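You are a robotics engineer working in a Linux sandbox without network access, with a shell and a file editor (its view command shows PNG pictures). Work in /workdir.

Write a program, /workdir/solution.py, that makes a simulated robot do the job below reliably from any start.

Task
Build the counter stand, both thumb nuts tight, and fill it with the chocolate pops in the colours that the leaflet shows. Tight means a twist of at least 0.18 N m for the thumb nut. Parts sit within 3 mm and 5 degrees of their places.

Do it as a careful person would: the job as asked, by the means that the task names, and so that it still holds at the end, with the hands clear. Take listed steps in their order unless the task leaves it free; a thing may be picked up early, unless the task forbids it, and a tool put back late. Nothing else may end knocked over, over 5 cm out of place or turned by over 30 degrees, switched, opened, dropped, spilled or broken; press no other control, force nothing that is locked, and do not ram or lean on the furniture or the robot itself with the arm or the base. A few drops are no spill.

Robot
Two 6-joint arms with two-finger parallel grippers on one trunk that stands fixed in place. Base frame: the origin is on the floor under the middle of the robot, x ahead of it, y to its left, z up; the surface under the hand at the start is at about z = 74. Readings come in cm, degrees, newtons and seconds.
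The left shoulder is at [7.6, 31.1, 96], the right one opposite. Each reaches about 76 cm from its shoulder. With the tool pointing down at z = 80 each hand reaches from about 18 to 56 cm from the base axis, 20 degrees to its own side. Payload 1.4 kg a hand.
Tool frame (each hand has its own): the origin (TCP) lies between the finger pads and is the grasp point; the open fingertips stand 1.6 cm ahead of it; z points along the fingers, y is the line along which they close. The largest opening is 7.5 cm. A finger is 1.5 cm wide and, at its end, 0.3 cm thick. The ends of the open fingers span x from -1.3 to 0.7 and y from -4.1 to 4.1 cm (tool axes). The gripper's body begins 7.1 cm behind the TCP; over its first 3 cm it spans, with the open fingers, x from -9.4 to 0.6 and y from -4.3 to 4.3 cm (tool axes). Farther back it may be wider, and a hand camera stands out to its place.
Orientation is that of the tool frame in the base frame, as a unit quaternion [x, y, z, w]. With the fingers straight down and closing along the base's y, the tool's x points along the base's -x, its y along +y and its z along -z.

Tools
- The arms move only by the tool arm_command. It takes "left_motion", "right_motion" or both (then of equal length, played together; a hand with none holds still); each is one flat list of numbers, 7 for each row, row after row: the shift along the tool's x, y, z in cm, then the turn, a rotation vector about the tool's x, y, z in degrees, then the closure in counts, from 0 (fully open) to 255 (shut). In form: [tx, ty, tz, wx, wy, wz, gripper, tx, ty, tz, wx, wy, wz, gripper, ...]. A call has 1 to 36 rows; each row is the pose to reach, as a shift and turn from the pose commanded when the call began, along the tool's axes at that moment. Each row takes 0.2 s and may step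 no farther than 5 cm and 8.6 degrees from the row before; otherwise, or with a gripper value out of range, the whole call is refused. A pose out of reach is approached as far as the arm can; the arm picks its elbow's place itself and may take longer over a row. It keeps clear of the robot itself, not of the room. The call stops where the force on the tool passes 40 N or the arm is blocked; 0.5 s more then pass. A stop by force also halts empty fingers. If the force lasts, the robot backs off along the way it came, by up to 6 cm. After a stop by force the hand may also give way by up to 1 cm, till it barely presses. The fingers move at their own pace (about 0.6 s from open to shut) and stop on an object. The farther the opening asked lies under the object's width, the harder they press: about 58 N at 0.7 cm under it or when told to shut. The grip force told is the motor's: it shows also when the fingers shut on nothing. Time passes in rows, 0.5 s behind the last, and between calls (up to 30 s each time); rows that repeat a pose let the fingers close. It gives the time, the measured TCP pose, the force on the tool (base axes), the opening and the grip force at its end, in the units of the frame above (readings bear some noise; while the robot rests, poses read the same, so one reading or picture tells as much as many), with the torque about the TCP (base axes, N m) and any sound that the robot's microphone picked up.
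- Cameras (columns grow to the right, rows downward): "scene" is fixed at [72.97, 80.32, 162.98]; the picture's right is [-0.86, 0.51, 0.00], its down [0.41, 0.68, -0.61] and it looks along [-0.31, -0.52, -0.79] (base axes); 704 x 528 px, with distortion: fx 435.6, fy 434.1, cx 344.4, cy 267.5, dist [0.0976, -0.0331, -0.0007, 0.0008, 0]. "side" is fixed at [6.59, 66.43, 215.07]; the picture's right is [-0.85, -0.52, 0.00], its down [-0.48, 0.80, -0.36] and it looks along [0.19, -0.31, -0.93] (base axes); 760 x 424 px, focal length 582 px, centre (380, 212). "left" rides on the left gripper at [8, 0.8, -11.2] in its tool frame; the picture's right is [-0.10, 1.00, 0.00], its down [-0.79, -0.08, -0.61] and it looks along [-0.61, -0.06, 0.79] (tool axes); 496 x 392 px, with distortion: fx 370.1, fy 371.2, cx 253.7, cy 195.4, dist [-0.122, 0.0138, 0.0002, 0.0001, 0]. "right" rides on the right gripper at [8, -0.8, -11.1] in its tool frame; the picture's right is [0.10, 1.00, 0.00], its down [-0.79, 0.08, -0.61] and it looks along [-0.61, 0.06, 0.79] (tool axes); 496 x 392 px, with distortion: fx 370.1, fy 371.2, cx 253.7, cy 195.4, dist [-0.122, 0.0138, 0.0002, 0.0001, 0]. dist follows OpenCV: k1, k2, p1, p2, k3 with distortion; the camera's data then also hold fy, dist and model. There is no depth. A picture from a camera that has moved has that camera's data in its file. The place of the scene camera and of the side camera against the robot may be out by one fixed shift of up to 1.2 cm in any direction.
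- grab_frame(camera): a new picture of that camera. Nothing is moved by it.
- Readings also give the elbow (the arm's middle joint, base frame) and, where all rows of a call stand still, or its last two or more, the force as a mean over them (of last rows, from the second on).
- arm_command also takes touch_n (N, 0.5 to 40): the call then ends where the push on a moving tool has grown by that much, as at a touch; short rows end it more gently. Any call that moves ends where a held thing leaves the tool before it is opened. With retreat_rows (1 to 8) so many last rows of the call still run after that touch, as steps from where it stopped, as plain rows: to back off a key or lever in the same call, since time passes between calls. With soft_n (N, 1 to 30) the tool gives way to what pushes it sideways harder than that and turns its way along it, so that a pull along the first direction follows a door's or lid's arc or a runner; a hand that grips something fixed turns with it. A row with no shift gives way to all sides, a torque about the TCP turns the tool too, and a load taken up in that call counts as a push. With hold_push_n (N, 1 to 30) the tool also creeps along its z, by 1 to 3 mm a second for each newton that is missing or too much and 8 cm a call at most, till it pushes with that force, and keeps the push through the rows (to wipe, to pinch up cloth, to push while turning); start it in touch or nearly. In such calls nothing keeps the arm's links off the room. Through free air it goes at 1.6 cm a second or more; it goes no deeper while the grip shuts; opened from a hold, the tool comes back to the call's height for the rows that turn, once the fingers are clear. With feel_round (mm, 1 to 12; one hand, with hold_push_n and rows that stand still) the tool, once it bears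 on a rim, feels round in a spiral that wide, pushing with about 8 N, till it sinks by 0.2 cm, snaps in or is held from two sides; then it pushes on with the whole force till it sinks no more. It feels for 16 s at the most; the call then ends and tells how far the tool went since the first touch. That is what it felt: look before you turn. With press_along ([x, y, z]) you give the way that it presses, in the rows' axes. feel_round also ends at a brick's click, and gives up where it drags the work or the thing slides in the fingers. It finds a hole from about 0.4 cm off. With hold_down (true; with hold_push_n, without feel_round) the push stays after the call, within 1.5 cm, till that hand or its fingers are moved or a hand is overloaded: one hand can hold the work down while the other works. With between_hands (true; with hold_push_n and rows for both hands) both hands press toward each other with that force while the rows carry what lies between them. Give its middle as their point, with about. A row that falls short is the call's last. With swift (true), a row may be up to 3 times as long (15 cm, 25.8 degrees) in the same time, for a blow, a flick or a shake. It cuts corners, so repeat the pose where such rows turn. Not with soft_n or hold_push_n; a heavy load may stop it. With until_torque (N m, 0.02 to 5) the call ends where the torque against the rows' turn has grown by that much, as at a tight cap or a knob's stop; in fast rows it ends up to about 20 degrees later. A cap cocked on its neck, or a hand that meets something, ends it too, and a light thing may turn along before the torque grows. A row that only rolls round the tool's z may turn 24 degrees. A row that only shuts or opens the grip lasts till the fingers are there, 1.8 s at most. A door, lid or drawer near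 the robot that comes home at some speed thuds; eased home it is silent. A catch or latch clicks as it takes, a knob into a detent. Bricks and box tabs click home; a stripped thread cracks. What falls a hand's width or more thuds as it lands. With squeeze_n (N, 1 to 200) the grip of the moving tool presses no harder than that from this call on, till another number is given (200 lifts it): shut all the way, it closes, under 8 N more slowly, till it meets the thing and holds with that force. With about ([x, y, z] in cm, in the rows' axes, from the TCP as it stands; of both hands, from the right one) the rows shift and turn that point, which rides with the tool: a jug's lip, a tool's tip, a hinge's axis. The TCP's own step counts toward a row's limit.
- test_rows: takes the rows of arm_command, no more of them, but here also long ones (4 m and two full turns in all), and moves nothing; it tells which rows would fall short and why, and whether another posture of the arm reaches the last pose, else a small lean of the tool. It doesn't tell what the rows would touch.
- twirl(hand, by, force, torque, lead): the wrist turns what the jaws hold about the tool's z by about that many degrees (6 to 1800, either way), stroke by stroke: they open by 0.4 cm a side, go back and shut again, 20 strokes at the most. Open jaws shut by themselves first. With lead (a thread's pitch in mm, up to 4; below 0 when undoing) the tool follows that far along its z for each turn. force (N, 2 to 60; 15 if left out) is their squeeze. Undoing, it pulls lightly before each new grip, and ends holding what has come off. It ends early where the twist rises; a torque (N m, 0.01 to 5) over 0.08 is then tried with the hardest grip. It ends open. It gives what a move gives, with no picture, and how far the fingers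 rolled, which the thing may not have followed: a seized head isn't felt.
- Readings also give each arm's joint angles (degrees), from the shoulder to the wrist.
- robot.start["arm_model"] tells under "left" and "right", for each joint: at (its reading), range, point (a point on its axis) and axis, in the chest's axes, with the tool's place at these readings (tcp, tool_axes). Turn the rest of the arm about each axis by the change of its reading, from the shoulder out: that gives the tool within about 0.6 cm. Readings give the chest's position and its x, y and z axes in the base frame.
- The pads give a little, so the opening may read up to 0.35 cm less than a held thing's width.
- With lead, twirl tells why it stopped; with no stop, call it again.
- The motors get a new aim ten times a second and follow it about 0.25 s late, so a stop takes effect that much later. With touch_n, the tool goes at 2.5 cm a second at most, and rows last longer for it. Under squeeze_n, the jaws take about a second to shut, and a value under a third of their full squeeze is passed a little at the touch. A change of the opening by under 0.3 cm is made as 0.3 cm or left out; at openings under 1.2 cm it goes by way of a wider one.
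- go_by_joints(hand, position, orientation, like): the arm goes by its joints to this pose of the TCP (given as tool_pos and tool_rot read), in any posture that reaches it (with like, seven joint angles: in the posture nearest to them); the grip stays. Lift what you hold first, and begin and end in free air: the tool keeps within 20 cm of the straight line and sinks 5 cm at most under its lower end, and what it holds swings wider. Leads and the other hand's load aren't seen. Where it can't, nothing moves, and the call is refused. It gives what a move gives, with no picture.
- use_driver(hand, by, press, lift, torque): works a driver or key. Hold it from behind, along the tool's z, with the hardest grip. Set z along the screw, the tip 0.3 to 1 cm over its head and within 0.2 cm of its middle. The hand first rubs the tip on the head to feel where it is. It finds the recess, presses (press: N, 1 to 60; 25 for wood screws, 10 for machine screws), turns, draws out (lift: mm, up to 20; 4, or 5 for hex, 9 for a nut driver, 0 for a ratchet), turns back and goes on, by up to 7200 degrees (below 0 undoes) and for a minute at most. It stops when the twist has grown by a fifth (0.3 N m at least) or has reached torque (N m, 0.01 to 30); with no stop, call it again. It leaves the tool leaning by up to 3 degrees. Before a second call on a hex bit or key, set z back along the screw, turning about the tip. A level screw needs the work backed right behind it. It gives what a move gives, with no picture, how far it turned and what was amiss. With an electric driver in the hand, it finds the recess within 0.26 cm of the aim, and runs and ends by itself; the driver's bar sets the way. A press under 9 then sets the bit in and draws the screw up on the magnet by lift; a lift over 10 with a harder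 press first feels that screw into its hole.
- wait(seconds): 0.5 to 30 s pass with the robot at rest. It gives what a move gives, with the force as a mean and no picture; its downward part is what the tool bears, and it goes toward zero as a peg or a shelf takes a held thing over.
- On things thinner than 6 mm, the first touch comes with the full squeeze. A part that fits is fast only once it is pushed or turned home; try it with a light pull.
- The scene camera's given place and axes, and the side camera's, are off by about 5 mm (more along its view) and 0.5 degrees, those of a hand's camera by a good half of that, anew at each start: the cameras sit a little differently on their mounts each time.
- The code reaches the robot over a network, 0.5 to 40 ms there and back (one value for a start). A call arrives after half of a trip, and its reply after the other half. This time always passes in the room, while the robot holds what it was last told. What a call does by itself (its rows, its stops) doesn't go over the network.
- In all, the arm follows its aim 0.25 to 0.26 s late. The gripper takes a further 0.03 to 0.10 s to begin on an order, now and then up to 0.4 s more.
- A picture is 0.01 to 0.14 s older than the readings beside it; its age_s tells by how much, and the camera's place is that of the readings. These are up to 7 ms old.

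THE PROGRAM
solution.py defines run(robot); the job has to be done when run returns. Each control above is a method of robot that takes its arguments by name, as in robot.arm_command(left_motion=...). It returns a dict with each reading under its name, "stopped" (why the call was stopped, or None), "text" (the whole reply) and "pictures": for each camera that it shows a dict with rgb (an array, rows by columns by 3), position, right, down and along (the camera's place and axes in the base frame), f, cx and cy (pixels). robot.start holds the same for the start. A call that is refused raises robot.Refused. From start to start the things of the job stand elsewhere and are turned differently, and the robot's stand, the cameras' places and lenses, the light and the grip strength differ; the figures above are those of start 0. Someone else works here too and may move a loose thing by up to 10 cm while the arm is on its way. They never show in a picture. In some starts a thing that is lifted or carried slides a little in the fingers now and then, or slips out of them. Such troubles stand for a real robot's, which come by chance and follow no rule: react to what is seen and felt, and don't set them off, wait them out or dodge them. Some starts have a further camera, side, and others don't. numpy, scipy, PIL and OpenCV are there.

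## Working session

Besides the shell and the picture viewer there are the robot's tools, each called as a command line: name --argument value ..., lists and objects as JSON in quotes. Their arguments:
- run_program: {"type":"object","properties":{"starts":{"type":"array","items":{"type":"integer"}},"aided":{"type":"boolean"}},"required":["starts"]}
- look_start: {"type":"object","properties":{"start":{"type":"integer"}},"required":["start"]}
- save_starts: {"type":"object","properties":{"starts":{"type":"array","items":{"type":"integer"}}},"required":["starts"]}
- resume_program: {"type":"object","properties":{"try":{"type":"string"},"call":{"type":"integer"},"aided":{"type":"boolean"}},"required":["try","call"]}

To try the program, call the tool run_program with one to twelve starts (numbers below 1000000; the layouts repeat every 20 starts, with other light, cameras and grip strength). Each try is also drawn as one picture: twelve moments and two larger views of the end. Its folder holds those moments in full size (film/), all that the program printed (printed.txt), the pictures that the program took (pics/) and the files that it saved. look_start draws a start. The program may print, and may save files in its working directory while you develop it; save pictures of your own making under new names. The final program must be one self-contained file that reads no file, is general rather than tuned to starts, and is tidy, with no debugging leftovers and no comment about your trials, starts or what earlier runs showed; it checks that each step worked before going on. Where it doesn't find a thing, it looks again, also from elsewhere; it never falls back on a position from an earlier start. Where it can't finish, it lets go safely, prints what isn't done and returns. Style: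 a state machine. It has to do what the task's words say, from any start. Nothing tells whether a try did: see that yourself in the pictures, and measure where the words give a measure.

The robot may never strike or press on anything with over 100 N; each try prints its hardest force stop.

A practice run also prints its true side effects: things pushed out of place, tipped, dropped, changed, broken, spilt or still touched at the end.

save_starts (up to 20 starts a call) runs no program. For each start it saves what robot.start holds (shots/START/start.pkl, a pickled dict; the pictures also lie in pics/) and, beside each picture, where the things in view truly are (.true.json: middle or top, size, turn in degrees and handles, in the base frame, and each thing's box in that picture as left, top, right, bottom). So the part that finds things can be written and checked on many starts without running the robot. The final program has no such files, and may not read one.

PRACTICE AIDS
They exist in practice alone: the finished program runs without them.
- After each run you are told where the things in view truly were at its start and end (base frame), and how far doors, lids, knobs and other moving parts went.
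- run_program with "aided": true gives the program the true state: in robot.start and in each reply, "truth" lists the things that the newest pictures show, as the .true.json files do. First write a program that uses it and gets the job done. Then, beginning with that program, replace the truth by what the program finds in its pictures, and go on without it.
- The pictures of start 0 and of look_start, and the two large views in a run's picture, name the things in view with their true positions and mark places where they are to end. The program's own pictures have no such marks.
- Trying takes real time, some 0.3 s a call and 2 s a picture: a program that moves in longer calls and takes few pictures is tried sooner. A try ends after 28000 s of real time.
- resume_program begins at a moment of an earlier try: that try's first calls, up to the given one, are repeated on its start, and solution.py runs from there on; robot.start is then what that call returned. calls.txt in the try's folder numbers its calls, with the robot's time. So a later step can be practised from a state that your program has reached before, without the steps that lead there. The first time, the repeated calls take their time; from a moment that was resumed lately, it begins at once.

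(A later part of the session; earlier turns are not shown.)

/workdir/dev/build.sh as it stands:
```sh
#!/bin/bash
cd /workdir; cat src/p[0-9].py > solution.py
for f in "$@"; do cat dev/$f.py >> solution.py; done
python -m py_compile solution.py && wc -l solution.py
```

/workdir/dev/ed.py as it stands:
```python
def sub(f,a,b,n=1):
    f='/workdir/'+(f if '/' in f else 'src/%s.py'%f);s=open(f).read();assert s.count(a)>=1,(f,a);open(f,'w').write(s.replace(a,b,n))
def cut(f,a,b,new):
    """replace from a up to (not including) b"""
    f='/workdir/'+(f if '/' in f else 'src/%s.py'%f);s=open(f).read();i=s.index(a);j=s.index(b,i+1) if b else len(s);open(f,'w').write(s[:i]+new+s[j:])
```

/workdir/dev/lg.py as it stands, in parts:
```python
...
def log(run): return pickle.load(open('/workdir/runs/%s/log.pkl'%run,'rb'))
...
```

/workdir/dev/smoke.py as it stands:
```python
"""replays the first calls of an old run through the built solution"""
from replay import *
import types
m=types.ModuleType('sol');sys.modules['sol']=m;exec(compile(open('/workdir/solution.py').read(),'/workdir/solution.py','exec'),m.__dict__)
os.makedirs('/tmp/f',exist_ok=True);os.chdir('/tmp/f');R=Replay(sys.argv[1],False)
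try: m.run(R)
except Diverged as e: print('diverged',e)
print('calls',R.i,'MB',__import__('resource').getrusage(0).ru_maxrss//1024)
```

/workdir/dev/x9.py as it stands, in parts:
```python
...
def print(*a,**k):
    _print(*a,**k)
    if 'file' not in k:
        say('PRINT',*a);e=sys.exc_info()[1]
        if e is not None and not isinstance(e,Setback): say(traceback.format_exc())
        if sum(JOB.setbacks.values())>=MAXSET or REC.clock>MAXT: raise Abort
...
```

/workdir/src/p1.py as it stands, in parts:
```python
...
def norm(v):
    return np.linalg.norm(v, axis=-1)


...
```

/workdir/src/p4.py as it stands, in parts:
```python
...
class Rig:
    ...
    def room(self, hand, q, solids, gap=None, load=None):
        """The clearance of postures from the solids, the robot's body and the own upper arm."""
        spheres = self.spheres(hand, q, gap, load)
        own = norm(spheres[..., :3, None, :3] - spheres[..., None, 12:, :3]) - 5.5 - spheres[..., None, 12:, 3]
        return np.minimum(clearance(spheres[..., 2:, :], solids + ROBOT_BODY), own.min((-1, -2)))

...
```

```bash
cd /workdir/dev; python - <<'E'
from ed import *
sub('p4','''own upper arm."""
''','''own upper arm."""
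        if np.size(q) > 9000:
            return np.concatenate([self.room(hand, part, solids, gap, load) for part in np.array_split(q, np.size(q) // 4000)])
''')
E
python mem.py; ./build.sh dbg x9; python smoke.py 018_start125; python dry.py 7
```

```text
base 163
30
stock kept 89 peak 98 rss 257 cpu 14.3
sweep kept 0 peak 8 rss 257 cpu 1.3
direct kept 0 peak 42 rss 293 cpu 3.4
relay kept 0 peak 40 rss 293 cpu 3.6
stroke kept 0 peak 15 rss 293 cpu 0.1
watch kept 0 peak 4 rss 293 cpu 0.0
2596 solution.py
diverged call 38 differs
calls 38 MB 171
The stand is built and filled.
7 robot s 859 cpu 29
```

run_program --starts '[144,145,147,148,150,151,153,154,155,156,157,158]' --aided true

```text
start 144: the program ran to its end; ended at 1526 s after 987 calls; force stops 0; side effects: none; picture: runs/022_start144/film.png
truly, at the start (base frame, cm): stand base middle [44.0, 10.0, 78.7], turned -90.0 degrees; stand shelf middle [31.5, 6.8, 76.6], turned -92.0 degrees; wooden pillar middle [62.1, 9.4, 76.5], turned 128.0 degrees; wooden pillar middle [60.8, -4.7, 76.5], turned 40.0 degrees; milk chocolate pop middle [41.5, 32.7, 74.9], turned 114.0 degrees; white chocolate pop middle [52.1, -32.4, 74.9], turned -60.0 degrees; ruby chocolate pop middle [55.4, 3.5, 74.9], turned -177.0 degrees; milk chocolate pop middle [42.5, 41.4, 76.5], turned 177.0 degrees; white chocolate pop middle [28.8, 35.5, 74.9], turned 99.0 degrees; ruby chocolate pop middle [49.5, -12.2, 74.9], turned -149.0 degrees; milk chocolate pop middle [29.2, 28.5, 74.9], turned -142.0 degrees; white chocolate pop middle [59.2, 20.0, 74.9], turned 155.0 degrees; ruby chocolate pop middle [35.0, -12.1, 74.9], turned 83.0 degrees; thumb nut middle [53.9, 28.8, 74.8], turned -28.0 degrees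; thumb nut middle [39.2, -38.1, 74.8], turned -151.0 degrees; shelf rest middle [31.5, 6.8, 74.6], turned -92.0 degrees
truly, at the end (base frame, cm): stand base middle [44.4, 10.1, 78.7], turned -90.0 degrees; stand shelf middle [48.7, 10.2, 82.6], turned -90.0 degrees; wooden pillar middle [48.7, 22.6, 78.7], turned -175.0 degrees; wooden pillar middle [48.5, -2.3, 78.7], turned 41.0 degrees; milk chocolate pop middle [40.3, 20.6, 80.7], turned 39.0 degrees; white chocolate pop middle [48.8, 7.1, 86.6], turned 58.0 degrees; ruby chocolate pop middle [48.6, 1.7, 86.6], turned -23.0 degrees; milk chocolate pop middle [49.0, 12.9, 86.6], turned 104.0 degrees; white chocolate pop middle [40.6, 15.5, 80.6], turned 103.0 degrees; ruby chocolate pop middle [40.4, 10.2, 80.7], turned 146.0 degrees; milk chocolate pop middle [40.5, 4.7, 80.6], turned 79.0 degrees; white chocolate pop middle [40.2, -0.3, 80.6], turned 138.0 degrees; ruby chocolate pop middle [49.0, 18.0, 86.6], turned 103.0 degrees; thumb nut middle [48.6, 22.6, 83.0], turned -45.0 degrees; thumb nut middle [48.5, -2.4, 83.0], turned -177.0 degrees; drying block middle [47.1, 47.0, 75.3], turned -103.0 degrees
The stand is built and filled.

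start 145: the program ran to its end; ended at 2277 s after 1375 calls; force stops 0; side effects: none; picture: runs/022_start145/film.png
truly, at the start (base frame, cm): stand base middle [44.0, 40.0, 78.7], turned -90.0 degrees; stand shelf middle [28.5, 28.2, 76.4], turned -89.0 degrees; wooden pillar middle [56.1, 41.0, 76.5], turned 168.0 degrees; wooden pillar middle [54.0, 28.3, 76.5], turned 164.0 degrees; milk chocolate pop middle [58.4, 55.9, 74.9], turned -69.0 degrees; white chocolate pop middle [26.6, 9.2, 74.9], turned 10.0 degrees; ruby chocolate pop middle [29.9, -2.6, 74.9], turned 138.0 degrees; milk chocolate pop middle [35.7, 61.3, 74.9], turned -62.0 degrees; white chocolate pop middle [26.1, 75.5, 74.9], turned 160.0 degrees; ruby chocolate pop middle [45.9, -7.7, 74.9], turned 36.0 degrees; milk chocolate pop middle [26.4, 64.8, 74.9], turned -22.0 degrees; white chocolate pop middle [30.9, 86.6, 74.9], turned 93.0 degrees; ruby chocolate pop middle [59.2, 25.3, 74.9], turned -2.0 degrees; thumb nut middle [46.7, 86.2, 74.8], turned 7.0 degrees; thumb nut middle [40.8, 16.2, 74.8], turned 82.0 degrees; drying block middle [41.5, 7.5, 75.3], turned -90.0 degrees
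truly, at the end (base frame, cm): stand base middle [44.1, 40.2, 78.7], turned -90.0 degrees; stand shelf middle [48.4, 40.2, 82.6], turned -90.0 degrees; wooden pillar middle [48.3, 27.7, 78.7], turned 158.0 degrees; wooden pillar middle [48.4, 52.7, 78.7], turned -173.0 degrees; milk chocolate pop middle [40.0, 35.1, 80.7], turned 172.0 degrees; white chocolate pop middle [48.1, 37.9, 86.6], turned 131.0 degrees; ruby chocolate pop middle [48.3, 32.5, 86.6], turned 167.0 degrees; milk chocolate pop middle [40.4, 51.1, 80.6], turned 41.0 degrees; white chocolate pop middle [40.0, 46.0, 80.6], turned -168.0 degrees; ruby chocolate pop middle [40.2, 40.5, 80.6], turned -170.0 degrees; milk chocolate pop middle [48.1, 43.2, 86.6], turned 179.0 degrees; white chocolate pop middle [39.8, 29.8, 80.6], turned 127.0 degrees; ruby chocolate pop middle [48.1, 48.6, 86.6], turned 34.0 degrees; thumb nut middle [48.3, 27.7, 83.0], turned -91.0 degrees; thumb nut middle [48.4, 52.7, 83.0], turned 73.0 degrees; plain end wall middle [30.3, -65.5, 76.9], turned -90.0 degrees
pick: the fingers did not close on the white
pick: the white is not where it was
The stand is built and filled.

start 147: the program ran to its end; ended at 1579 s after 977 calls; force stops 0; side effects: none; picture: runs/022_start147/film.png
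truly, at the start (base frame, cm): stand base middle [43.7, 7.7, 78.7], turned -88.0 degrees; stand shelf middle [30.8, 11.5, 76.6], turned -93.0 degrees; wooden pillar middle [49.4, 56.2, 76.5], turned -159.0 degrees; wooden pillar middle [32.1, -12.0, 76.5], turned 125.0 degrees; milk chocolate pop middle [38.8, 53.1, 74.9], turned -24.0 degrees; white chocolate pop middle [25.4, -31.7, 74.7], turned 43.0 degrees; ruby chocolate pop middle [60.1, -5.0, 74.9], turned 28.0 degrees; milk chocolate pop middle [44.4, 33.5, 74.9], turned -108.0 degrees; white chocolate pop middle [58.8, 47.5, 74.9], turned -58.0 degrees; ruby chocolate pop middle [40.9, -32.7, 74.9], turned -11.0 degrees; milk chocolate pop middle [55.6, 38.0, 74.9], turned -30.0 degrees; white chocolate pop middle [60.5, 18.6, 74.9], turned 57.0 degrees; ruby chocolate pop middle [45.8, -12.3, 74.9], turned -96.0 degrees; thumb nut middle [57.9, 8.8, 74.8], turned 33.0 degrees; thumb nut middle [46.3, -38.5, 74.8], turned -90.0 degrees; drying block middle [41.5, 42.5, 75.3], turned -90.0 degrees
truly, at the end (base frame, cm): stand base middle [44.0, 7.9, 78.7], turned -88.0 degrees; stand shelf middle [48.1, 8.1, 82.6], turned -88.0 degrees; wooden pillar middle [48.5, -4.5, 78.7], turned 133.0 degrees; wooden pillar middle [47.8, 20.5, 78.7], turned 179.0 degrees; milk chocolate pop middle [48.2, 11.1, 86.6], turned 123.0 degrees; white chocolate pop middle [48.6, 5.4, 86.6], turned 105.0 degrees; ruby chocolate pop middle [40.1, 7.6, 80.7], turned 50.0 degrees; milk chocolate pop middle [39.3, 18.3, 80.7], turned -77.0 degrees; white chocolate pop middle [40.1, -2.6, 80.6], turned 55.0 degrees; ruby chocolate pop middle [48.4, -0.4, 86.6], turned 41.0 degrees; milk chocolate pop middle [40.0, 2.7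, 80.6], turned 125.0 degrees; white chocolate pop middle [39.6, 13.4, 80.7], turned 128.0 degrees; ruby chocolate pop middle [47.8, 16.6, 86.6], turned -10.0 degrees; thumb nut middle [47.8, 20.5, 83.0], turned 67.0 degrees; thumb nut middle [48.6, -4.5, 83.0], turned -116.0 degrees; drying block middle [41.5, 42.5, 75.3], turned -90.0 degrees
The stand is built and filled.

start 148: the program ran to its end; ended at 2424 s after 1537 calls; force stops 0; side effects: none; picture: runs/022_start148/film.png
truly, at the start (base frame, cm): stand base middle [50.0, 16.2, 78.7], turned -97.0 degrees; stand shelf middle [34.5, 15.7, 76.6], turned -97.0 degrees; wooden pillar middle [37.9, 33.4, 76.5], turned -137.0 degrees; wooden pillar middle [65.2, 10.4, 76.5], turned -57.0 degrees; milk chocolate pop middle [52.0, 59.7, 74.9], turned 119.0 degrees; white chocolate pop middle [62.6, -2.0, 74.9], turned 174.0 degrees; ruby chocolate pop middle [37.9, -5.7, 74.9], turned -14.0 degrees; milk chocolate pop middle [65.1, 46.0, 74.9], turned -99.0 degrees; white chocolate pop middle [41.6, 60.9, 74.9], turned 17.0 degrees; ruby chocolate pop middle [30.4, -9.1, 74.9], turned -22.0 degrees; milk chocolate pop middle [54.2, 53.9, 74.9], turned 86.0 degrees; white chocolate pop middle [36.1, 33.9, 77.7], turned 97.0 degrees; ruby chocolate pop middle [45.7, -35.3, 74.9], turned -174.0 degrees; thumb nut middle [74.4, 54.2, 74.8], turned -153.0 degrees; thumb nut middle [67.2, -17.0, 74.8], turned -141.0 degrees; drying block middle [46.5, -17.5, 75.3], turned -90.0 degrees
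truly, at the end (base frame, cm): stand base middle [49.6, 16.4, 78.7], turned -98.0 degrees; stand shelf middle [53.7, 16.0, 82.6], turned 82.0 degrees; wooden pillar middle [52.0, 3.5, 78.7], turned 99.0 degrees; wooden pillar middle [55.5, 28.2, 78.7], turned -34.0 degrees; milk chocolate pop middle [46.8, 28.0, 80.7], turned 143.0 degrees; white chocolate pop middle [43.9, 6.7, 80.6], turned 159.0 degrees; ruby chocolate pop middle [55.0, 23.6, 86.6], turned 18.0 degrees; milk chocolate pop middle [53.7, 18.4, 86.6], turned -3.0 degrees; white chocolate pop middle [53.0, 13.1, 86.6], turned -4.0 degrees; ruby chocolate pop middle [52.3, 8.3, 86.6], turned -163.0 degrees; milk chocolate pop middle [44.4, 11.5, 80.6], turned -45.0 degrees; white chocolate pop middle [46.3, 22.3, 80.7], turned 116.0 degrees; ruby chocolate pop middle [45.8, 17.1, 80.6], turned 103.0 degrees; thumb nut middle [52.0, 3.5, 83.0], turned 148.0 degrees; thumb nut middle [55.4, 28.2, 83.0], turned -145.0 degrees; drying block middle [45.8, 44.2, 75.3], turned -85.0 degrees
pick: the nut left the hand
set_down: the milk cannot be set down from this grip
put: the left arm was stopped: stopped in row 6 (left hand): the held thing left the tool; the commanded pose is now the measured one
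The stand is built and filled.

start 150: the program ran to its end; ended at 1832 s after 1177 calls; force stops 0; side effects: none; picture: runs/022_start150/film.png
truly, at the start (base frame, cm): stand base middle [50.3, 7.6, 78.7], turned -89.0 degrees; stand shelf middle [37.9, 11.1, 76.6], turned -91.0 degrees; wooden pillar middle [62.5, 34.8, 76.5], turned -145.0 degrees; wooden pillar middle [40.5, -32.8, 76.5], turned 156.0 degrees; milk chocolate pop middle [62.6, 20.0, 74.9], turned 171.0 degrees; white chocolate pop middle [32.0, -8.6, 74.9], turned 120.0 degrees; ruby chocolate pop middle [31.7, -14.6, 74.8], turned 104.0 degrees; milk chocolate pop middle [34.8, 33.0, 74.9], turned -134.0 degrees; white chocolate pop middle [71.5, 43.2, 74.9], turned -122.0 degrees; ruby chocolate pop middle [64.2, 4.7, 74.9], turned -123.0 degrees; milk chocolate pop middle [50.2, 51.7, 75.0], turned -178.0 degrees; white chocolate pop middle [52.0, 30.4, 74.9], turned 33.0 degrees; ruby chocolate pop middle [30.6, -27.3, 74.7], turned 47.0 degrees; thumb nut middle [37.3, 51.1, 74.8], turned 108.0 degrees; thumb nut middle [58.3, -13.0, 74.8], turned 12.0 degrees; drying block middle [46.5, -22.5, 75.3], turned -90.0 degrees
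truly, at the end (base frame, cm): stand base middle [50.4, 7.7, 78.7], turned -89.0 degrees; stand shelf middle [54.6, 7.7, 82.6], turned -90.0 degrees; wooden pillar middle [54.5, 20.2, 78.7], turned -157.0 degrees; wooden pillar middle [54.8, -4.8, 78.7], turned 125.0 degrees; milk chocolate pop middle [46.3, 2.6, 80.6], turned 132.0 degrees; white chocolate pop middle [54.3, 4.8, 86.6], turned 149.0 degrees; ruby chocolate pop middle [46.5, 7.4, 80.6], turned 104.0 degrees; milk chocolate pop middle [46.0, 18.1, 80.7], turned 12.0 degrees; white chocolate pop middle [46.2, -2.8, 80.6], turned 129.0 degrees; ruby chocolate pop middle [54.9, 0.0, 86.6], turned 122.0 degrees; milk chocolate pop middle [54.7, 10.8, 86.6], turned 158.0 degrees; white chocolate pop middle [45.9, 12.8, 80.6], turned 2.0 degrees; ruby chocolate pop middle [54.6, 15.5, 86.6], turned 87.0 degrees; thumb nut middle [54.5, 20.2, 83.0], turned 93.0 degrees; thumb nut middle [54.8, -4.8, 83.0], turned 10.0 degrees; drying block middle [46.5, 42.5, 75.3], turned -90.0 degrees
choose: no pillar was found
The stand is built and filled.

start 151: the program ran to its end; ended at 2346 s after 1397 calls; force stops 0; side effects: none; picture: runs/022_start151/film.png
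truly, at the start (base frame, cm): stand base middle [37.8, 32.0, 78.7], turned 90.0 degrees; stand shelf middle [25.6, 36.5, 76.6], turned -89.0 degrees; wooden pillar middle [54.4, 49.3, 76.5], turned 22.0 degrees; wooden pillar middle [53.3, -8.0, 76.5], turned 9.0 degrees; milk chocolate pop middle [68.9, 56.9, 74.9], turned -149.0 degrees; white chocolate pop middle [20.9, 13.5, 74.7], turned 92.0 degrees; ruby chocolate pop middle [52.1, 22.0, 74.9], turned 69.0 degrees; milk chocolate pop middle [54.8, 37.3, 74.9], turned -54.0 degrees; white chocolate pop middle [57.5, 72.5, 74.9], turned -173.0 degrees; ruby chocolate pop middle [40.8, -4.5, 74.9], turned -88.0 degrees; milk chocolate pop middle [23.8, 58.7, 74.9], turned 50.0 degrees; white chocolate pop middle [46.5, 78.0, 74.9], turned -135.0 degrees; ruby chocolate pop middle [53.5, 8.5, 74.9], turned -107.0 degrees; thumb nut middle [66.1, 67.6, 74.8], turned 139.0 degrees; thumb nut middle [24.2, -9.9, 74.8], turned -50.0 degrees; shelf rest middle [25.6, 36.5, 74.6], turned -89.0 degrees
truly, at the end (base frame, cm): stand base middle [37.8, 31.9, 78.7], turned 89.0 degrees; stand shelf middle [33.6, 32.0, 82.6], turned -91.0 degrees; wooden pillar middle [33.8, 44.4, 78.7], turned -85.0 degrees; wooden pillar middle [33.3, 19.5, 78.7], turned 37.0 degrees; milk chocolate pop middle [33.7, 29.5, 86.6], turned 137.0 degrees; white chocolate pop middle [42.5, 42.6, 80.6], turned 59.0 degrees; ruby chocolate pop middle [33.7, 39.7, 86.6], turned 161.0 degrees; milk chocolate pop middle [41.4, 21.0, 80.6], turned 149.0 degrees; white chocolate pop middle [33.3, 34.8, 86.6], turned -115.0 degrees; ruby chocolate pop middle [41.7, 32.1, 80.6], turned -81.0 degrees; milk chocolate pop middle [42.4, 37.3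, 80.6], turned 76.0 degrees; white chocolate pop middle [42.2, 26.3, 80.6], turned 176.0 degrees; ruby chocolate pop middle [33.7, 24.2, 86.6], turned 18.0 degrees; thumb nut middle [33.7, 44.5, 83.0], turned 80.0 degrees; thumb nut middle [33.4, 19.5, 83.0], turned -37.0 degrees; shelf rest middle [25.6, 36.5, 74.6], turned -89.0 degrees
put: the left arm was stopped: stopped in row 21 (left hand): the held thing left the tool; the commanded pose is now the measured one
put: the left arm was stopped: stopped in row 7 (left hand): the held thing left the tool; the commanded pose is now the measured one
put: the left arm was stopped: stopped in row 7 (left hand): the held thing left the tool; the commanded pose is now the measured one
put: the left arm was stopped: stopped in row 21 (left hand): the held thing left the tool; the commanded pose is now the measured one
The stand is built and filled.

start 153: the program ran to its end; ended at 2020 s after 1249 calls; force stops 0; side effects: none; picture: runs/022_start153/film.png
truly, at the start (base frame, cm): stand base middle [44.0, 30.0, 78.7], turned -90.0 degrees; stand shelf middle [27.8, 28.1, 76.6], turned 78.0 degrees; wooden pillar middle [34.2, 77.0, 76.5], turned -27.0 degrees; wooden pillar middle [42.8, -18.8, 76.5], turned 46.0 degrees; milk chocolate pop middle [36.6, 53.6, 77.4], turned -17.0 degrees; white chocolate pop middle [26.4, 0.5, 74.9], turned 14.0 degrees; ruby chocolate pop middle [31.1, -13.7, 74.9], turned 79.0 degrees; milk chocolate pop middle [57.7, 36.5, 74.9], turned 165.0 degrees; white chocolate pop middle [39.0, 50.8, 74.9], turned -140.0 degrees; ruby chocolate pop middle [25.5, 7.6, 74.8], turned 42.0 degrees; milk chocolate pop middle [46.5, 75.3, 74.9], turned -139.0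 degrees; white chocolate pop middle [63.1, 52.1, 74.9], turned 58.0 degrees; ruby chocolate pop middle [58.2, 18.0, 74.9], turned 102.0 degrees; thumb nut middle [31.0, 54.3, 74.8], turned 0.0 degrees; thumb nut middle [52.1, -16.7, 74.8], turned 35.0 degrees; drying block middle [41.5, -2.5, 75.3], turned -90.0 degrees
truly, at the end (base frame, cm): stand base middle [44.0, 30.1, 78.7], turned -90.0 degrees; stand shelf middle [48.2, 30.0, 82.6], turned 89.0 degrees; wooden pillar middle [48.3, 42.5, 78.7], turned -68.0 degrees; wooden pillar middle [48.1, 17.6, 78.7], turned 102.0 degrees; milk chocolate pop middle [39.9, 41.3, 80.6], turned 77.0 degrees; white chocolate pop middle [39.9, 18.9, 80.6], turned 92.0 degrees; ruby chocolate pop middle [48.4, 21.7, 86.6], turned 103.0 degrees; milk chocolate pop middle [48.3, 33.1, 86.6], turned 157.0 degrees; white chocolate pop middle [48.4, 27.6, 86.6], turned 178.0 degrees; ruby chocolate pop middle [48.5, 38.3, 86.6], turned 132.0 degrees; milk chocolate pop middle [40.1, 24.6, 80.6], turned 174.0 degrees; white chocolate pop middle [39.8, 35.1, 80.6], turned 14.0 degrees; ruby chocolate pop middle [39.8, 30.4, 80.6], turned -156.0 degrees; thumb nut middle [48.3, 42.5, 83.0], turned -37.0 degrees; thumb nut middle [48.1, 17.5, 83.0], turned 3.0 degrees; shelf rest middle [28.9, 27.9, 74.6], turned -87.0 degrees
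pick: the fingers did not close on the white
put: no free way for the left arm
The stand is built and filled.

start 154: the program ran to its end; ended at 1838 s after 1153 calls; force stops 0; side effects: none; picture: runs/022_start154/film.png
truly, at the start (base frame, cm): stand base middle [49.0, 25.0, 78.7], turned -90.0 degrees; stand shelf middle [37.1, 23.2, 76.6], turned -87.0 degrees; wooden pillar middle [59.1, 16.7, 76.5], turned 66.0 degrees; wooden pillar middle [50.9, 3.0, 76.5], turned 19.0 degrees; milk chocolate pop middle [46.6, 48.3, 74.9], turned 101.0 degrees; white chocolate pop middle [40.1, -20.9, 74.9], turned 111.0 degrees; ruby chocolate pop middle [51.4, -19.5, 74.9], turned 60.0 degrees; milk chocolate pop middle [63.5, 27.2, 74.9], turned -172.0 degrees; white chocolate pop middle [33.8, 44.5, 74.9], turned 121.0 degrees; ruby chocolate pop middle [47.7, -13.0, 74.9], turned -110.0 degrees; milk chocolate pop middle [76.2, 48.7, 74.9], turned 52.0 degrees; white chocolate pop middle [66.2, 44.5, 74.9], turned -177.0 degrees; ruby chocolate pop middle [68.0, -15.5, 74.9], turned -65.0 degrees; thumb nut middle [48.0, 71.1, 74.8], turned 69.0 degrees; thumb nut middle [44.0, 4.9, 74.8], turned 173.0 degrees; drying block middle [48.3, -6.3, 75.3], turned -93.0 degrees
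truly, at the end (base frame, cm): stand base middle [49.0, 25.1, 78.7], turned -90.0 degrees; stand shelf middle [53.2, 25.2, 82.6], turned 90.0 degrees; wooden pillar middle [53.2, 12.6, 78.7], turned 67.0 degrees; wooden pillar middle [53.1, 37.7, 78.7], turned 87.0 degrees; milk chocolate pop middle [44.4, 19.7, 80.6], turned 32.0 degrees; white chocolate pop middle [44.8, 13.9, 80.6], turned 116.0 degrees; ruby chocolate pop middle [44.8, 24.7, 80.6], turned 110.0 degrees; milk chocolate pop middle [52.9, 28.2, 86.6], turned 167.0 degrees; white chocolate pop middle [53.5, 22.6, 86.6], turned 113.0 degrees; ruby chocolate pop middle [53.3, 16.7, 86.6], turned -13.0 degrees; milk chocolate pop middle [45.0, 35.7, 80.6], turned -128.0 degrees; white chocolate pop middle [44.8, 30.7, 80.7], turned 151.0 degrees; ruby chocolate pop middle [53.3, 33.0, 86.6], turned 23.0 degrees; thumb nut middle [53.2, 12.6, 83.0], turned -12.0 degrees; thumb nut middle [53.1, 37.6, 83.0], turned -117.0 degrees; drying block middle [46.5, 57.5, 75.3], turned -90.0 degrees
The stand is built and filled.

start 155: the program ran to its end; ended at 1567 s after 1001 calls; force stops 0; side effects: none; picture: runs/022_start155/film.png
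truly, at the start (base frame, cm): stand base middle [44.0, 10.0, 78.7], turned -90.0 degrees; stand shelf middle [30.2, 9.4, 76.6], turned -99.0 degrees; wooden pillar middle [62.5, 11.9, 76.5], turned 30.0 degrees; wooden pillar middle [32.2, -13.6, 76.5], turned -150.0 degrees; milk chocolate pop middle [55.5, 20.2, 74.9], turned 172.0 degrees; white chocolate pop middle [41.3, -9.9, 74.9], turned 99.0 degrees; ruby chocolate pop middle [43.3, -38.3, 74.9], turned 117.0 degrees; milk chocolate pop middle [35.8, 34.9, 74.9], turned -108.0 degrees; white chocolate pop middle [37.9, 29.9, 74.9], turned -55.0 degrees; ruby chocolate pop middle [50.7, -14.8, 74.9], turned -72.0 degrees; milk chocolate pop middle [53.6, 39.1, 76.5], turned 25.0 degrees; white chocolate pop middle [44.1, 51.1, 76.5], turned -26.0 degrees; ruby chocolate pop middle [59.1, -2.7, 74.9], turned 73.0 degrees; thumb nut middle [55.1, 4.4, 74.8], turned 113.0 degrees; thumb nut middle [62.6, -15.4, 74.8], turned 113.0 degrees; drying block middle [41.5, -22.5, 75.3], turned -90.0 degrees
truly, at the end (base frame, cm): stand base middle [44.3, 10.2, 78.7], turned -90.0 degrees; stand shelf middle [48.6, 10.1, 82.6], turned 90.0 degrees; wooden pillar middle [48.5, -2.4, 78.7], turned 10.0 degrees; wooden pillar middle [48.6, 22.7, 78.7], turned -102.0 degrees; milk chocolate pop middle [40.5, 20.8, 80.7], turned 43.0 degrees; white chocolate pop middle [39.8, 15.6, 80.6], turned 107.0 degrees; ruby chocolate pop middle [48.9, 1.8, 86.6], turned 106.0 degrees; milk chocolate pop middle [40.2, 4.5, 80.6], turned -4.0 degrees; white chocolate pop middle [40.2, -0.5, 80.7], turned -148.0 degrees; ruby chocolate pop middle [39.8, 10.4, 80.6], turned 71.0 degrees; milk chocolate pop middle [48.2,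 12.8, 86.6], turned -17.0 degrees; white chocolate pop middle [48.6, 7.8, 86.6], turned -167.0 degrees; ruby chocolate pop middle [48.4, 17.9, 86.6], turned 60.0 degrees; thumb nut middle [48.6, 22.7, 83.0], turned 83.0 degrees; thumb nut middle [48.5, -2.3, 83.0], turned 113.0 degrees; drying block middle [41.3, 45.9, 75.3], turned -98.0 degrees
The stand is built and filled.

start 156: the program ran to its end; ended at 911 s after 537 calls; force stops 0; side effects: none; picture: runs/022_start156/film.png
truly, at the start (base frame, cm): stand base middle [37.7, 32.5, 78.7], turned -89.0 degrees; stand shelf middle [21.7, 42.4, 76.0], turned 88.0 degrees; wooden pillar middle [55.0, 42.2, 76.5], turned 10.0 degrees; wooden pillar middle [54.6, 32.5, 76.5], turned 88.0 degrees; milk chocolate pop middle [23.2, 61.7, 74.9], turned -149.0 degrees; white chocolate pop middle [62.4, 17.0, 74.9], turned 130.0 degrees; ruby chocolate pop middle [46.6, -11.1, 74.9], turned -3.0 degrees; milk chocolate pop middle [50.7, 50.7, 74.9], turned 135.0 degrees; white chocolate pop middle [36.8, 79.5, 74.9], turned -38.0 degrees; ruby chocolate pop middle [28.6, -10.0, 74.9], turned 110.0 degrees; milk chocolate pop middle [33.5, 57.8, 74.9], turned 58.0 degrees; white chocolate pop middle [40.7, 54.6, 74.9], turned -149.0 degrees; ruby chocolate pop middle [58.6, -0.5, 74.9], turned 48.0 degrees; thumb nut middle [57.8, 67.4, 74.8], turned -45.0 degrees; thumb nut middle [23.2, 11.3, 74.8], turned 44.0 degrees; drying block middle [36.5, 2.5, 75.3], turned -90.0 degrees
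truly, at the end (base frame, cm): stand base middle [37.7, 32.5, 78.7], turned -89.0 degrees; stand shelf middle [21.7, 42.4, 76.0], turned 88.0 degrees; wooden pillar middle [42.1, 20.1, 78.7], turned -30.0 degrees; wooden pillar middle [41.7, 45.1, 78.7], turned 120.0 degrees; milk chocolate pop middle [23.2, 61.7, 74.9], turned -149.0 degrees; white chocolate pop middle [62.4, 17.0, 74.9], turned 130.0 degrees; ruby chocolate pop middle [46.6, -11.1, 74.9], turned -3.0 degrees; milk chocolate pop middle [50.7, 50.7, 74.9], turned 135.0 degrees; white chocolate pop middle [36.8, 79.5, 74.9], turned -38.0 degrees; ruby chocolate pop middle [28.6, -10.0, 74.9], turned 110.0 degrees; milk chocolate pop middle [33.5, 57.8, 74.9], turned 58.0 degrees; white chocolate pop middle [40.7, 54.6, 74.9], turned -149.0 degrees; ruby chocolate pop middle [58.6, -0.5, 74.9], turned 48.0 degrees; thumb nut middle [57.8, 67.4, 74.8], turned -45.0 degrees; thumb nut middle [23.2, 11.3, 74.8], turned 44.0 degrees; shelf rest middle [26.0, 35.0, 74.6], turned -90.0 degrees
choose: no shelf can be taken
choose: no shelf can be taken
choose: no shelf can be taken
choose: no shelf can be taken
choose: no shelf can be taken
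choose: no shelf can be taken
Not done: shelf at y = +0 cm, nut at y = +12 cm, nut at y = -12 cm, ruby at y = +8 cm, ruby at y = -8 cm, milk at y = +3 cm, white at y = -3 cm, milk at y = +11 cm, white at y = -11 cm, white at y = +5 cm, milk at y = -5 cm, ruby at y = +0 cm

start 157: the program ran to its end; ended at 2087 s after 1316 calls; force stops 1, the hardest at 40 N; side effects: none; picture: runs/022_start157/film.png
truly, at the start (base frame, cm): stand base middle [48.7, 13.5, 78.7], turned -91.0 degrees; stand shelf middle [36.4, 13.3, 76.6], turned -88.0 degrees; wooden pillar middle [49.1, 32.3, 76.5], turned -18.0 degrees; wooden pillar middle [47.4, -34.2, 76.5], turned 33.0 degrees; milk chocolate pop middle [57.9, 34.9, 74.9], turned -25.0 degrees; white chocolate pop middle [42.9, -23.7, 76.5], turned -10.0 degrees; ruby chocolate pop middle [61.9, 2.9, 74.9], turned -70.0 degrees; milk chocolate pop middle [77.8, 37.1, 74.9], turned -42.0 degrees; white chocolate pop middle [67.2, 40.4, 74.9], turned 161.0 degrees; ruby chocolate pop middle [57.7, -32.0, 74.9], turned 134.0 degrees; milk chocolate pop middle [52.2, 61.3, 74.9], turned -118.0 degrees; white chocolate pop middle [37.6, 39.4, 74.9], turned -111.0 degrees; ruby chocolate pop middle [46.7, -24.7, 74.9], turned 69.0 degrees; thumb nut middle [37.0, 32.0, 74.8], turned 119.0 degrees; thumb nut middle [40.0, -5.7, 74.8], turned -99.0 degrees; drying block middle [46.5, -17.5, 75.3], turned -90.0 degrees
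truly, at the end (base frame, cm): stand base middle [44.3, 11.7, 78.7], turned -77.0 degrees; stand shelf middle [48.4, 12.6, 82.6], turned -77.0 degrees; wooden pillar middle [45.5, 24.7, 78.7], turned -7.0 degrees; wooden pillar middle [51.2, 0.5, 78.7], turned 33.0 degrees; milk chocolate pop middle [41.6, 5.8, 80.6], turned 16.0 degrees; white chocolate pop middle [48.9, 10.4, 86.6], turned -73.0 degrees; ruby chocolate pop middle [49.9, 5.0, 86.6], turned -140.0 degrees; milk chocolate pop middle [37.7, 20.9, 80.7], turned -72.0 degrees; white chocolate pop middle [39.1, 15.6, 80.6], turned 49.0 degrees; ruby chocolate pop middle [40.5, 10.5, 80.6], turned 130.0 degrees; milk chocolate pop middle [47.8, 15.6, 86.6], turned 171.0 degrees; white chocolate pop middle [42.4, 0.2, 80.6], turned 18.0 degrees; ruby chocolate pop middle [46.8, 20.3, 86.6], turned 115.0 degrees; thumb nut middle [51.3, 0.5, 83.0], turned 34.0 degrees; thumb nut middle [45.5, 24.8, 83.0], turned -61.0 degrees; drying block middle [46.5, 47.5, 75.3], turned -90.0 degrees
pick: the nut is not where it was
put: the left arm was stopped: stopped in row 16 (left hand): the held thing left the tool; the commanded pose is now the measured one
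The stand is built and filled.

start 158: the program ran to its end; ended at 1973 s after 1248 calls; force stops 0; side effects: none; picture: runs/022_start158/film.png
truly, at the start (base frame, cm): stand base middle [43.8, 16.5, 78.7], turned -89.0 degrees; stand shelf middle [30.6, 16.1, 76.6], turned -90.0 degrees; wooden pillar middle [55.1, 24.5, 76.5], turned 5.0 degrees; wooden pillar middle [34.9, -31.5, 76.5], turned 142.0 degrees; milk chocolate pop middle [58.0, 35.7, 74.9], turned 45.0 degrees; white chocolate pop middle [62.2, -2.0, 74.9], turned -54.0 degrees; ruby chocolate pop middle [31.7, -5.1, 74.9], turned -128.0 degrees; milk chocolate pop middle [32.1, 38.6, 74.9], turned -119.0 degrees; white chocolate pop middle [63.9, 43.7, 74.9], turned -177.0 degrees; ruby chocolate pop middle [53.7, -28.3, 74.9], turned 134.0 degrees; milk chocolate pop middle [32.0, 55.5, 74.9], turned 106.0 degrees; white chocolate pop middle [43.1, 58.8, 74.9], turned 134.0 degrees; ruby chocolate pop middle [46.5, -5.0, 74.9], turned -5.0 degrees; thumb nut middle [45.6, 36.8, 74.8], turned -130.0 degrees; thumb nut middle [48.5, -3.5, 74.8], turned 94.0 degrees; drying block middle [41.5, -17.5, 75.3], turned -90.0 degrees
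truly, at the end (base frame, cm): stand base middle [42.6, 11.1, 78.7], turned -92.0 degrees; stand shelf middle [46.7, 11.0, 82.6], turned -92.0 degrees; wooden pillar middle [47.2, 23.5, 78.7], turned 8.0 degrees; wooden pillar middle [46.3, -1.5, 78.7], turned -112.0 degrees; milk chocolate pop middle [38.6, 21.8, 80.7], turned -8.0 degrees; white chocolate pop middle [38.9, 16.4, 80.6], turned 67.0 degrees; ruby chocolate pop middle [46.0, 2.9, 86.6], turned -25.0 degrees; milk chocolate pop middle [38.4, 5.6, 80.6], turned 4.0 degrees; white chocolate pop middle [46.4, 8.0, 86.6], turned 151.0 degrees; ruby chocolate pop middle [47.0, 18.7, 86.6], turned 119.0 degrees; milk chocolate pop middle [46.9, 13.3, 86.6], turned 22.0 degrees; white chocolate pop middle [38.2, 0.8, 80.6], turned 123.0 degrees; ruby chocolate pop middle [38.3, 11.5, 80.7], turned 92.0 degrees; thumb nut middle [47.3, 23.4, 83.0], turned -149.0 degrees; thumb nut middle [46.3, -1.5, 83.0], turned 135.0 degrees; drying block middle [41.5, 47.5, 75.3], turned -90.0 degrees
put: the left arm was stopped: stopped in row 9 (left hand): the held thing left the tool; the commanded pose is now the measured one
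pick: the fingers did not close on the nut
choose: no white can be taken
The stand is built and filled.
```

```bash
cd /workdir/dev; cat > ev.py <<'E'
"""ev.py run: events of a batch"""
from cs import *
import os,re
for run in sorted(glob.glob('/workdir/runs/%s_start*'%sys.argv[1])):
    D=open(run+'/dbg.txt').read().splitlines();run=os.path.basename(run);print('==',run[-3:],D[-1])
    ev=[(int(l[1:].split()[0]),l[:150]) for l in D if re.search('PRINT (?!The stand)|TEXT|SHORT|NOROUTE|Traceback|STOP (?!.*torque grew)',l)]
    L=log(run);last={}
    for n,(name,k,r) in enumerate(L):
        for t in r.get('truth') or []:
            if t['name']=='stand base':
                c=np.array(t['centre'][:2]+[t['yaw']/5])
                if 'b' in last and norm(c-last['b'])>.6: ev.append((n,'[%d] BASE moved %s since %d'%(n,(c-last['b'])*[1,1,5],last['n'])))
                last['b']=c;last['n']=n
    for n,l in sorted(ev)[:14]:
        st=[x for x in D if ' STATE ' in x and int(x[1:].split()[0])<n]
        print('  ',l,'|',st[-1].split('STATE')[1][:22] if st else '')
E
python ev.py 022
```

```text
== 144 [987 1526s] END cpu 85.39 MB 403
== 145 [1375 2278s] END cpu 239.06 MB 347
   [687 1175s] PRINT pick: the fingers did not close on the white |  pick ('white', 4.2, -
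   [1221 1998s] NOROUTE right [ 62.73  27.26  23.3   26.23   1.98 -96.51] [  77.64   33.92   -8.33   67.42  -27.04 -106.17] [-6.84  0.79] |  pick ('white', -4.2, 
   [1225 2010s] PRINT pick: the white is not where it was |  pick ('white', -4.2, 
== 147 [977 1579s] END cpu 90.14 MB 310
   [30 50s] NOROUTE right [  61.35   39.08  -36.84   81.39  -29.04 -108.55] [  68.5    -9.15   28.76   35.84  -33.63 -109.6 ] [1.64 2.8 ] | 
== 148 [1537 2424s] END cpu 234.13 MB 399
   [32 48s] NOROUTE right [  61.57    9.61   30.94    2.69  -25.11 -110.11] [ 70.67  45.31 -37.02  70.48 -44.82 -85.37] [2.38 3.  ] | 
   [630 1035s] STOP stopped in row 5 (left hand): the held thing left the tool; the commanded pose is now the measured one |  pick ('nut', 4.2, -12
   [632 1036s] PRINT pick: the nut left the hand |  pick ('nut', 4.2, -12
   [1268 2009s] PRINT set_down: the milk cannot be set down from this grip |  pick ('milk', -4.2, 1
   [1328 2109s] PRINT put: the left arm was stopped: stopped in row 6 (left hand): the held thing left the tool; the commanded pose is now the measured o |  put ('milk', -4.2, 10
   [1328 2109s] STOP stopped in row 6 (left hand): the held thing left the tool; the commanded pose is now the measured one |  put ('milk', -4.2, 10
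== 150 [1177 1832s] END cpu 120.28 MB 331
   [33 51s] NOROUTE right [  69.8    43.62  -26.6    67.21  -46.03 -108.3 ] [  68.22    9.54   23.98   26.14  -43.54 -102.61] [2.52 1.72] | 
   [34 55s] NOROUTE right [  69.8    43.61  -26.62   67.23  -46.03 -108.3 ] [  68.22    9.54   23.98   26.14  -43.54 -102.61] [3.   1.72] | 
   [166 256s] PRINT choose: no pillar was found |  put ('pillar', 4.2, 1
== 151 [1397 2346s] END cpu 253.95 MB 446
   [15 22s] SHORT ['ch, approached as far as the arm can: row 25 (row 25: the arm would meet the other arm; short by 0.8 cm and 4.0 degrees)'] | 
   [113 203s] PRINT put: the left arm was stopped: stopped in row 21 (left hand): the held thing left the tool; the commanded pose is now the measured on |  put ('pillar', 4.2, 1
   [113 203s] STOP stopped in row 21 (left hand): the held thing left the tool; the commanded pose is now the measured one |  put ('pillar', 4.2, 1
   [113 203s] TEXT ['heard: thud'] |  put ('pillar', 4.2, 1
   [461 780s] PRINT put: the left arm was stopped: stopped in row 7 (left hand): the held thing left the tool; the commanded pose is now the measured one |  put ('nut', 4.2, -12.
   [461 780s] STOP stopped in row 7 (left hand): the held thing left the tool; the commanded pose is now the measured one |  put ('nut', 4.2, -12.
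   [832 1416s] SHORT ['and out of reach, approached as far as the arm can: row 2 (row 2: the arm is stretched; short by 0.5 cm and 0.0 degrees)'] |  pick ('white', -4.2, 
   [881 1493s] PRINT put: the left arm was stopped: stopped in row 7 (left hand): the held thing left the tool; the commanded pose is now the measured on |  put ('ruby', -4.2, 0.
   [881 1493s] STOP stopped in row 7 (left hand): the held thing left the tool; the commanded pose is now the measured one |  put ('ruby', -4.2, 0.
   [1135 1914s] PRINT put: the left arm was stopped: stopped in row 21 (left hand): the held thing left the tool; the commanded pose is now the measured  |  put ('ruby', 4.2, 8.1
   [1135 1914s] STOP stopped in row 21 (left hand): the held thing left the tool; the commanded pose is now the measured one |  put ('ruby', 4.2, 8.1
   [1135 1914s] TEXT ['heard: thud'] |  put ('ruby', 4.2, 8.1
== 153 [1249 2020s] END cpu 149.23 MB 440
   [833 1362s] SHORT ["h, approached as far as the arm can: row 2 (row 2: the arm would meet the robot's body; short by 0.4 cm and 1.0 degrees)"] |  pick ('white', -4.2, 
   [834 1363s] SHORT ["h, approached as far as the arm can: row 2 (row 2: the arm would meet the robot's body; short by 0.8 cm and 1.0 degrees)"] |  pick ('white', -4.2, 
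   [835 1369s] PRINT pick: the fingers did not close on the white |  pick ('white', -4.2, 
   [963 1572s] NOROUTE right [  73.6    65.57  -39.16   46.72  -37.13 -103.18] [-55. -25.  15.  65.   0.   0.] [0.39 3.  ] |  put ('milk', -4.2, 10
   [964 1577s] NOROUTE right [  73.6    65.53  -39.11   46.64  -37.11 -103.09] [-55. -25.  15.  65.   0.   0.] [0.38 3.  ] |  put ('milk', -4.2, 10
   [964 1577s] PRINT put: no free way for the left arm |  put ('milk', -4.2, 10
== 154 [1153 1838s] END cpu 130.23 MB 390
== 155 [1001 1567s] END cpu 88.55 MB 385
== 156 [537 911s] END cpu 232.02 MB 454
   [176 266s] PRINT choose: no shelf can be taken |  put ('pillar', 4.2, -
   [254 386s] PRINT choose: no shelf can be taken |  survey ('shelf', 4.2,
   [326 525s] PRINT choose: no shelf can be taken |  survey ('shelf', 4.2,
   [370 608s] PRINT choose: no shelf can be taken |  survey ('shelf', 4.2,
   [420 691s] PRINT choose: no shelf can be taken |  survey ('shelf', 4.2,
   [470 778s] PRINT choose: no shelf can be taken |  survey ('shelf', 4.2,
   [537 911s] PRINT Not done: shelf at y = +0 cm, nut at y = +12 cm, nut at y = -12 cm, ruby at y = +8 cm, ruby at y = -8 cm, milk at y = +3 cm, white at |  finish ('shelf', 4.2,
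== 157 [1316 2087s] END cpu 185.98 MB 362
   [499 793s] PRINT pick: the nut is not where it was |  pick ('nut', 4.2, -12
   [1189 1875s] STOP stopped in row 25 (left hand): the arm was blocked; the commanded pose is now the measured one |  pick ('milk', -4.2, 1
   [1193 1881s] STOP stopped in row 1 (left hand): the force on the tool passed its limit at 40 N (the readings are from after the stop); the commanded p |  pick ('milk', -4.2, 1
   [1197 1890s] PRINT put: the left arm was stopped: stopped in row 16 (left hand): the held thing left the tool; the commanded pose is now the measured  |  put ('milk', -4.2, 10
   [1197 1890s] STOP stopped in row 16 (left hand): the held thing left the tool; the commanded pose is now the measured one |  put ('milk', -4.2, 10
   [1197] BASE moved [-4.3 -1.8 15. ] since 1196 |  put ('milk', -4.2, 10
== 158 [1248 1973s] END cpu 153.86 MB 397
   [159 239s] PRINT put: the left arm was stopped: stopped in row 9 (left hand): the held thing left the tool; the commanded pose is now the measured one |  put ('pillar', 4.2, -
   [159 239s] STOP stopped in row 9 (left hand): the held thing left the tool; the commanded pose is now the measured one |  put ('pillar', 4.2, -
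   [159] BASE moved [-1.  -5.9 -1. ] since 158 |  put ('pillar', 4.2, -
   [403 664s] PRINT pick: the fingers did not close on the nut |  pick ('nut', 4.2, -12
   [403] BASE moved [-0.9 -0.1 -3. ] since 402 |  pick ('nut', 4.2, -12
   [1082 1707s] PRINT choose: no white can be taken |  put ('ruby', -4.2, 0.
```

```bash
cd /workdir; ls; wc -l src/*; ls runs 2>/dev/null | tail -20; cat dev/build.sh
```

```text
__pycache__
dev
pics
runs
shots
solution.py
src
start0
v
   289 src/p1.py
   400 src/p2.py
   315 src/p3.py
   362 src/p4.py
   215 src/p5.py
   254 src/p6.py
   397 src/p7.py
   230 src/p8.py
  2462 total
021_start130
021_start131
021_start132
021_start134
021_start139
021_start141
021_start142
021_start143
022_start144
022_start145
022_start147
022_start148
022_start150
022_start151
022_start153
022_start154
022_start155
022_start156
022_start157
022_start158
#!/bin/bash
cd /workdir; cat src/p[0-9].py > solution.py
for f in "$@"; do cat dev/$f.py >> solution.py; done
python -m py_compile solution.py && wc -l solution.py
```

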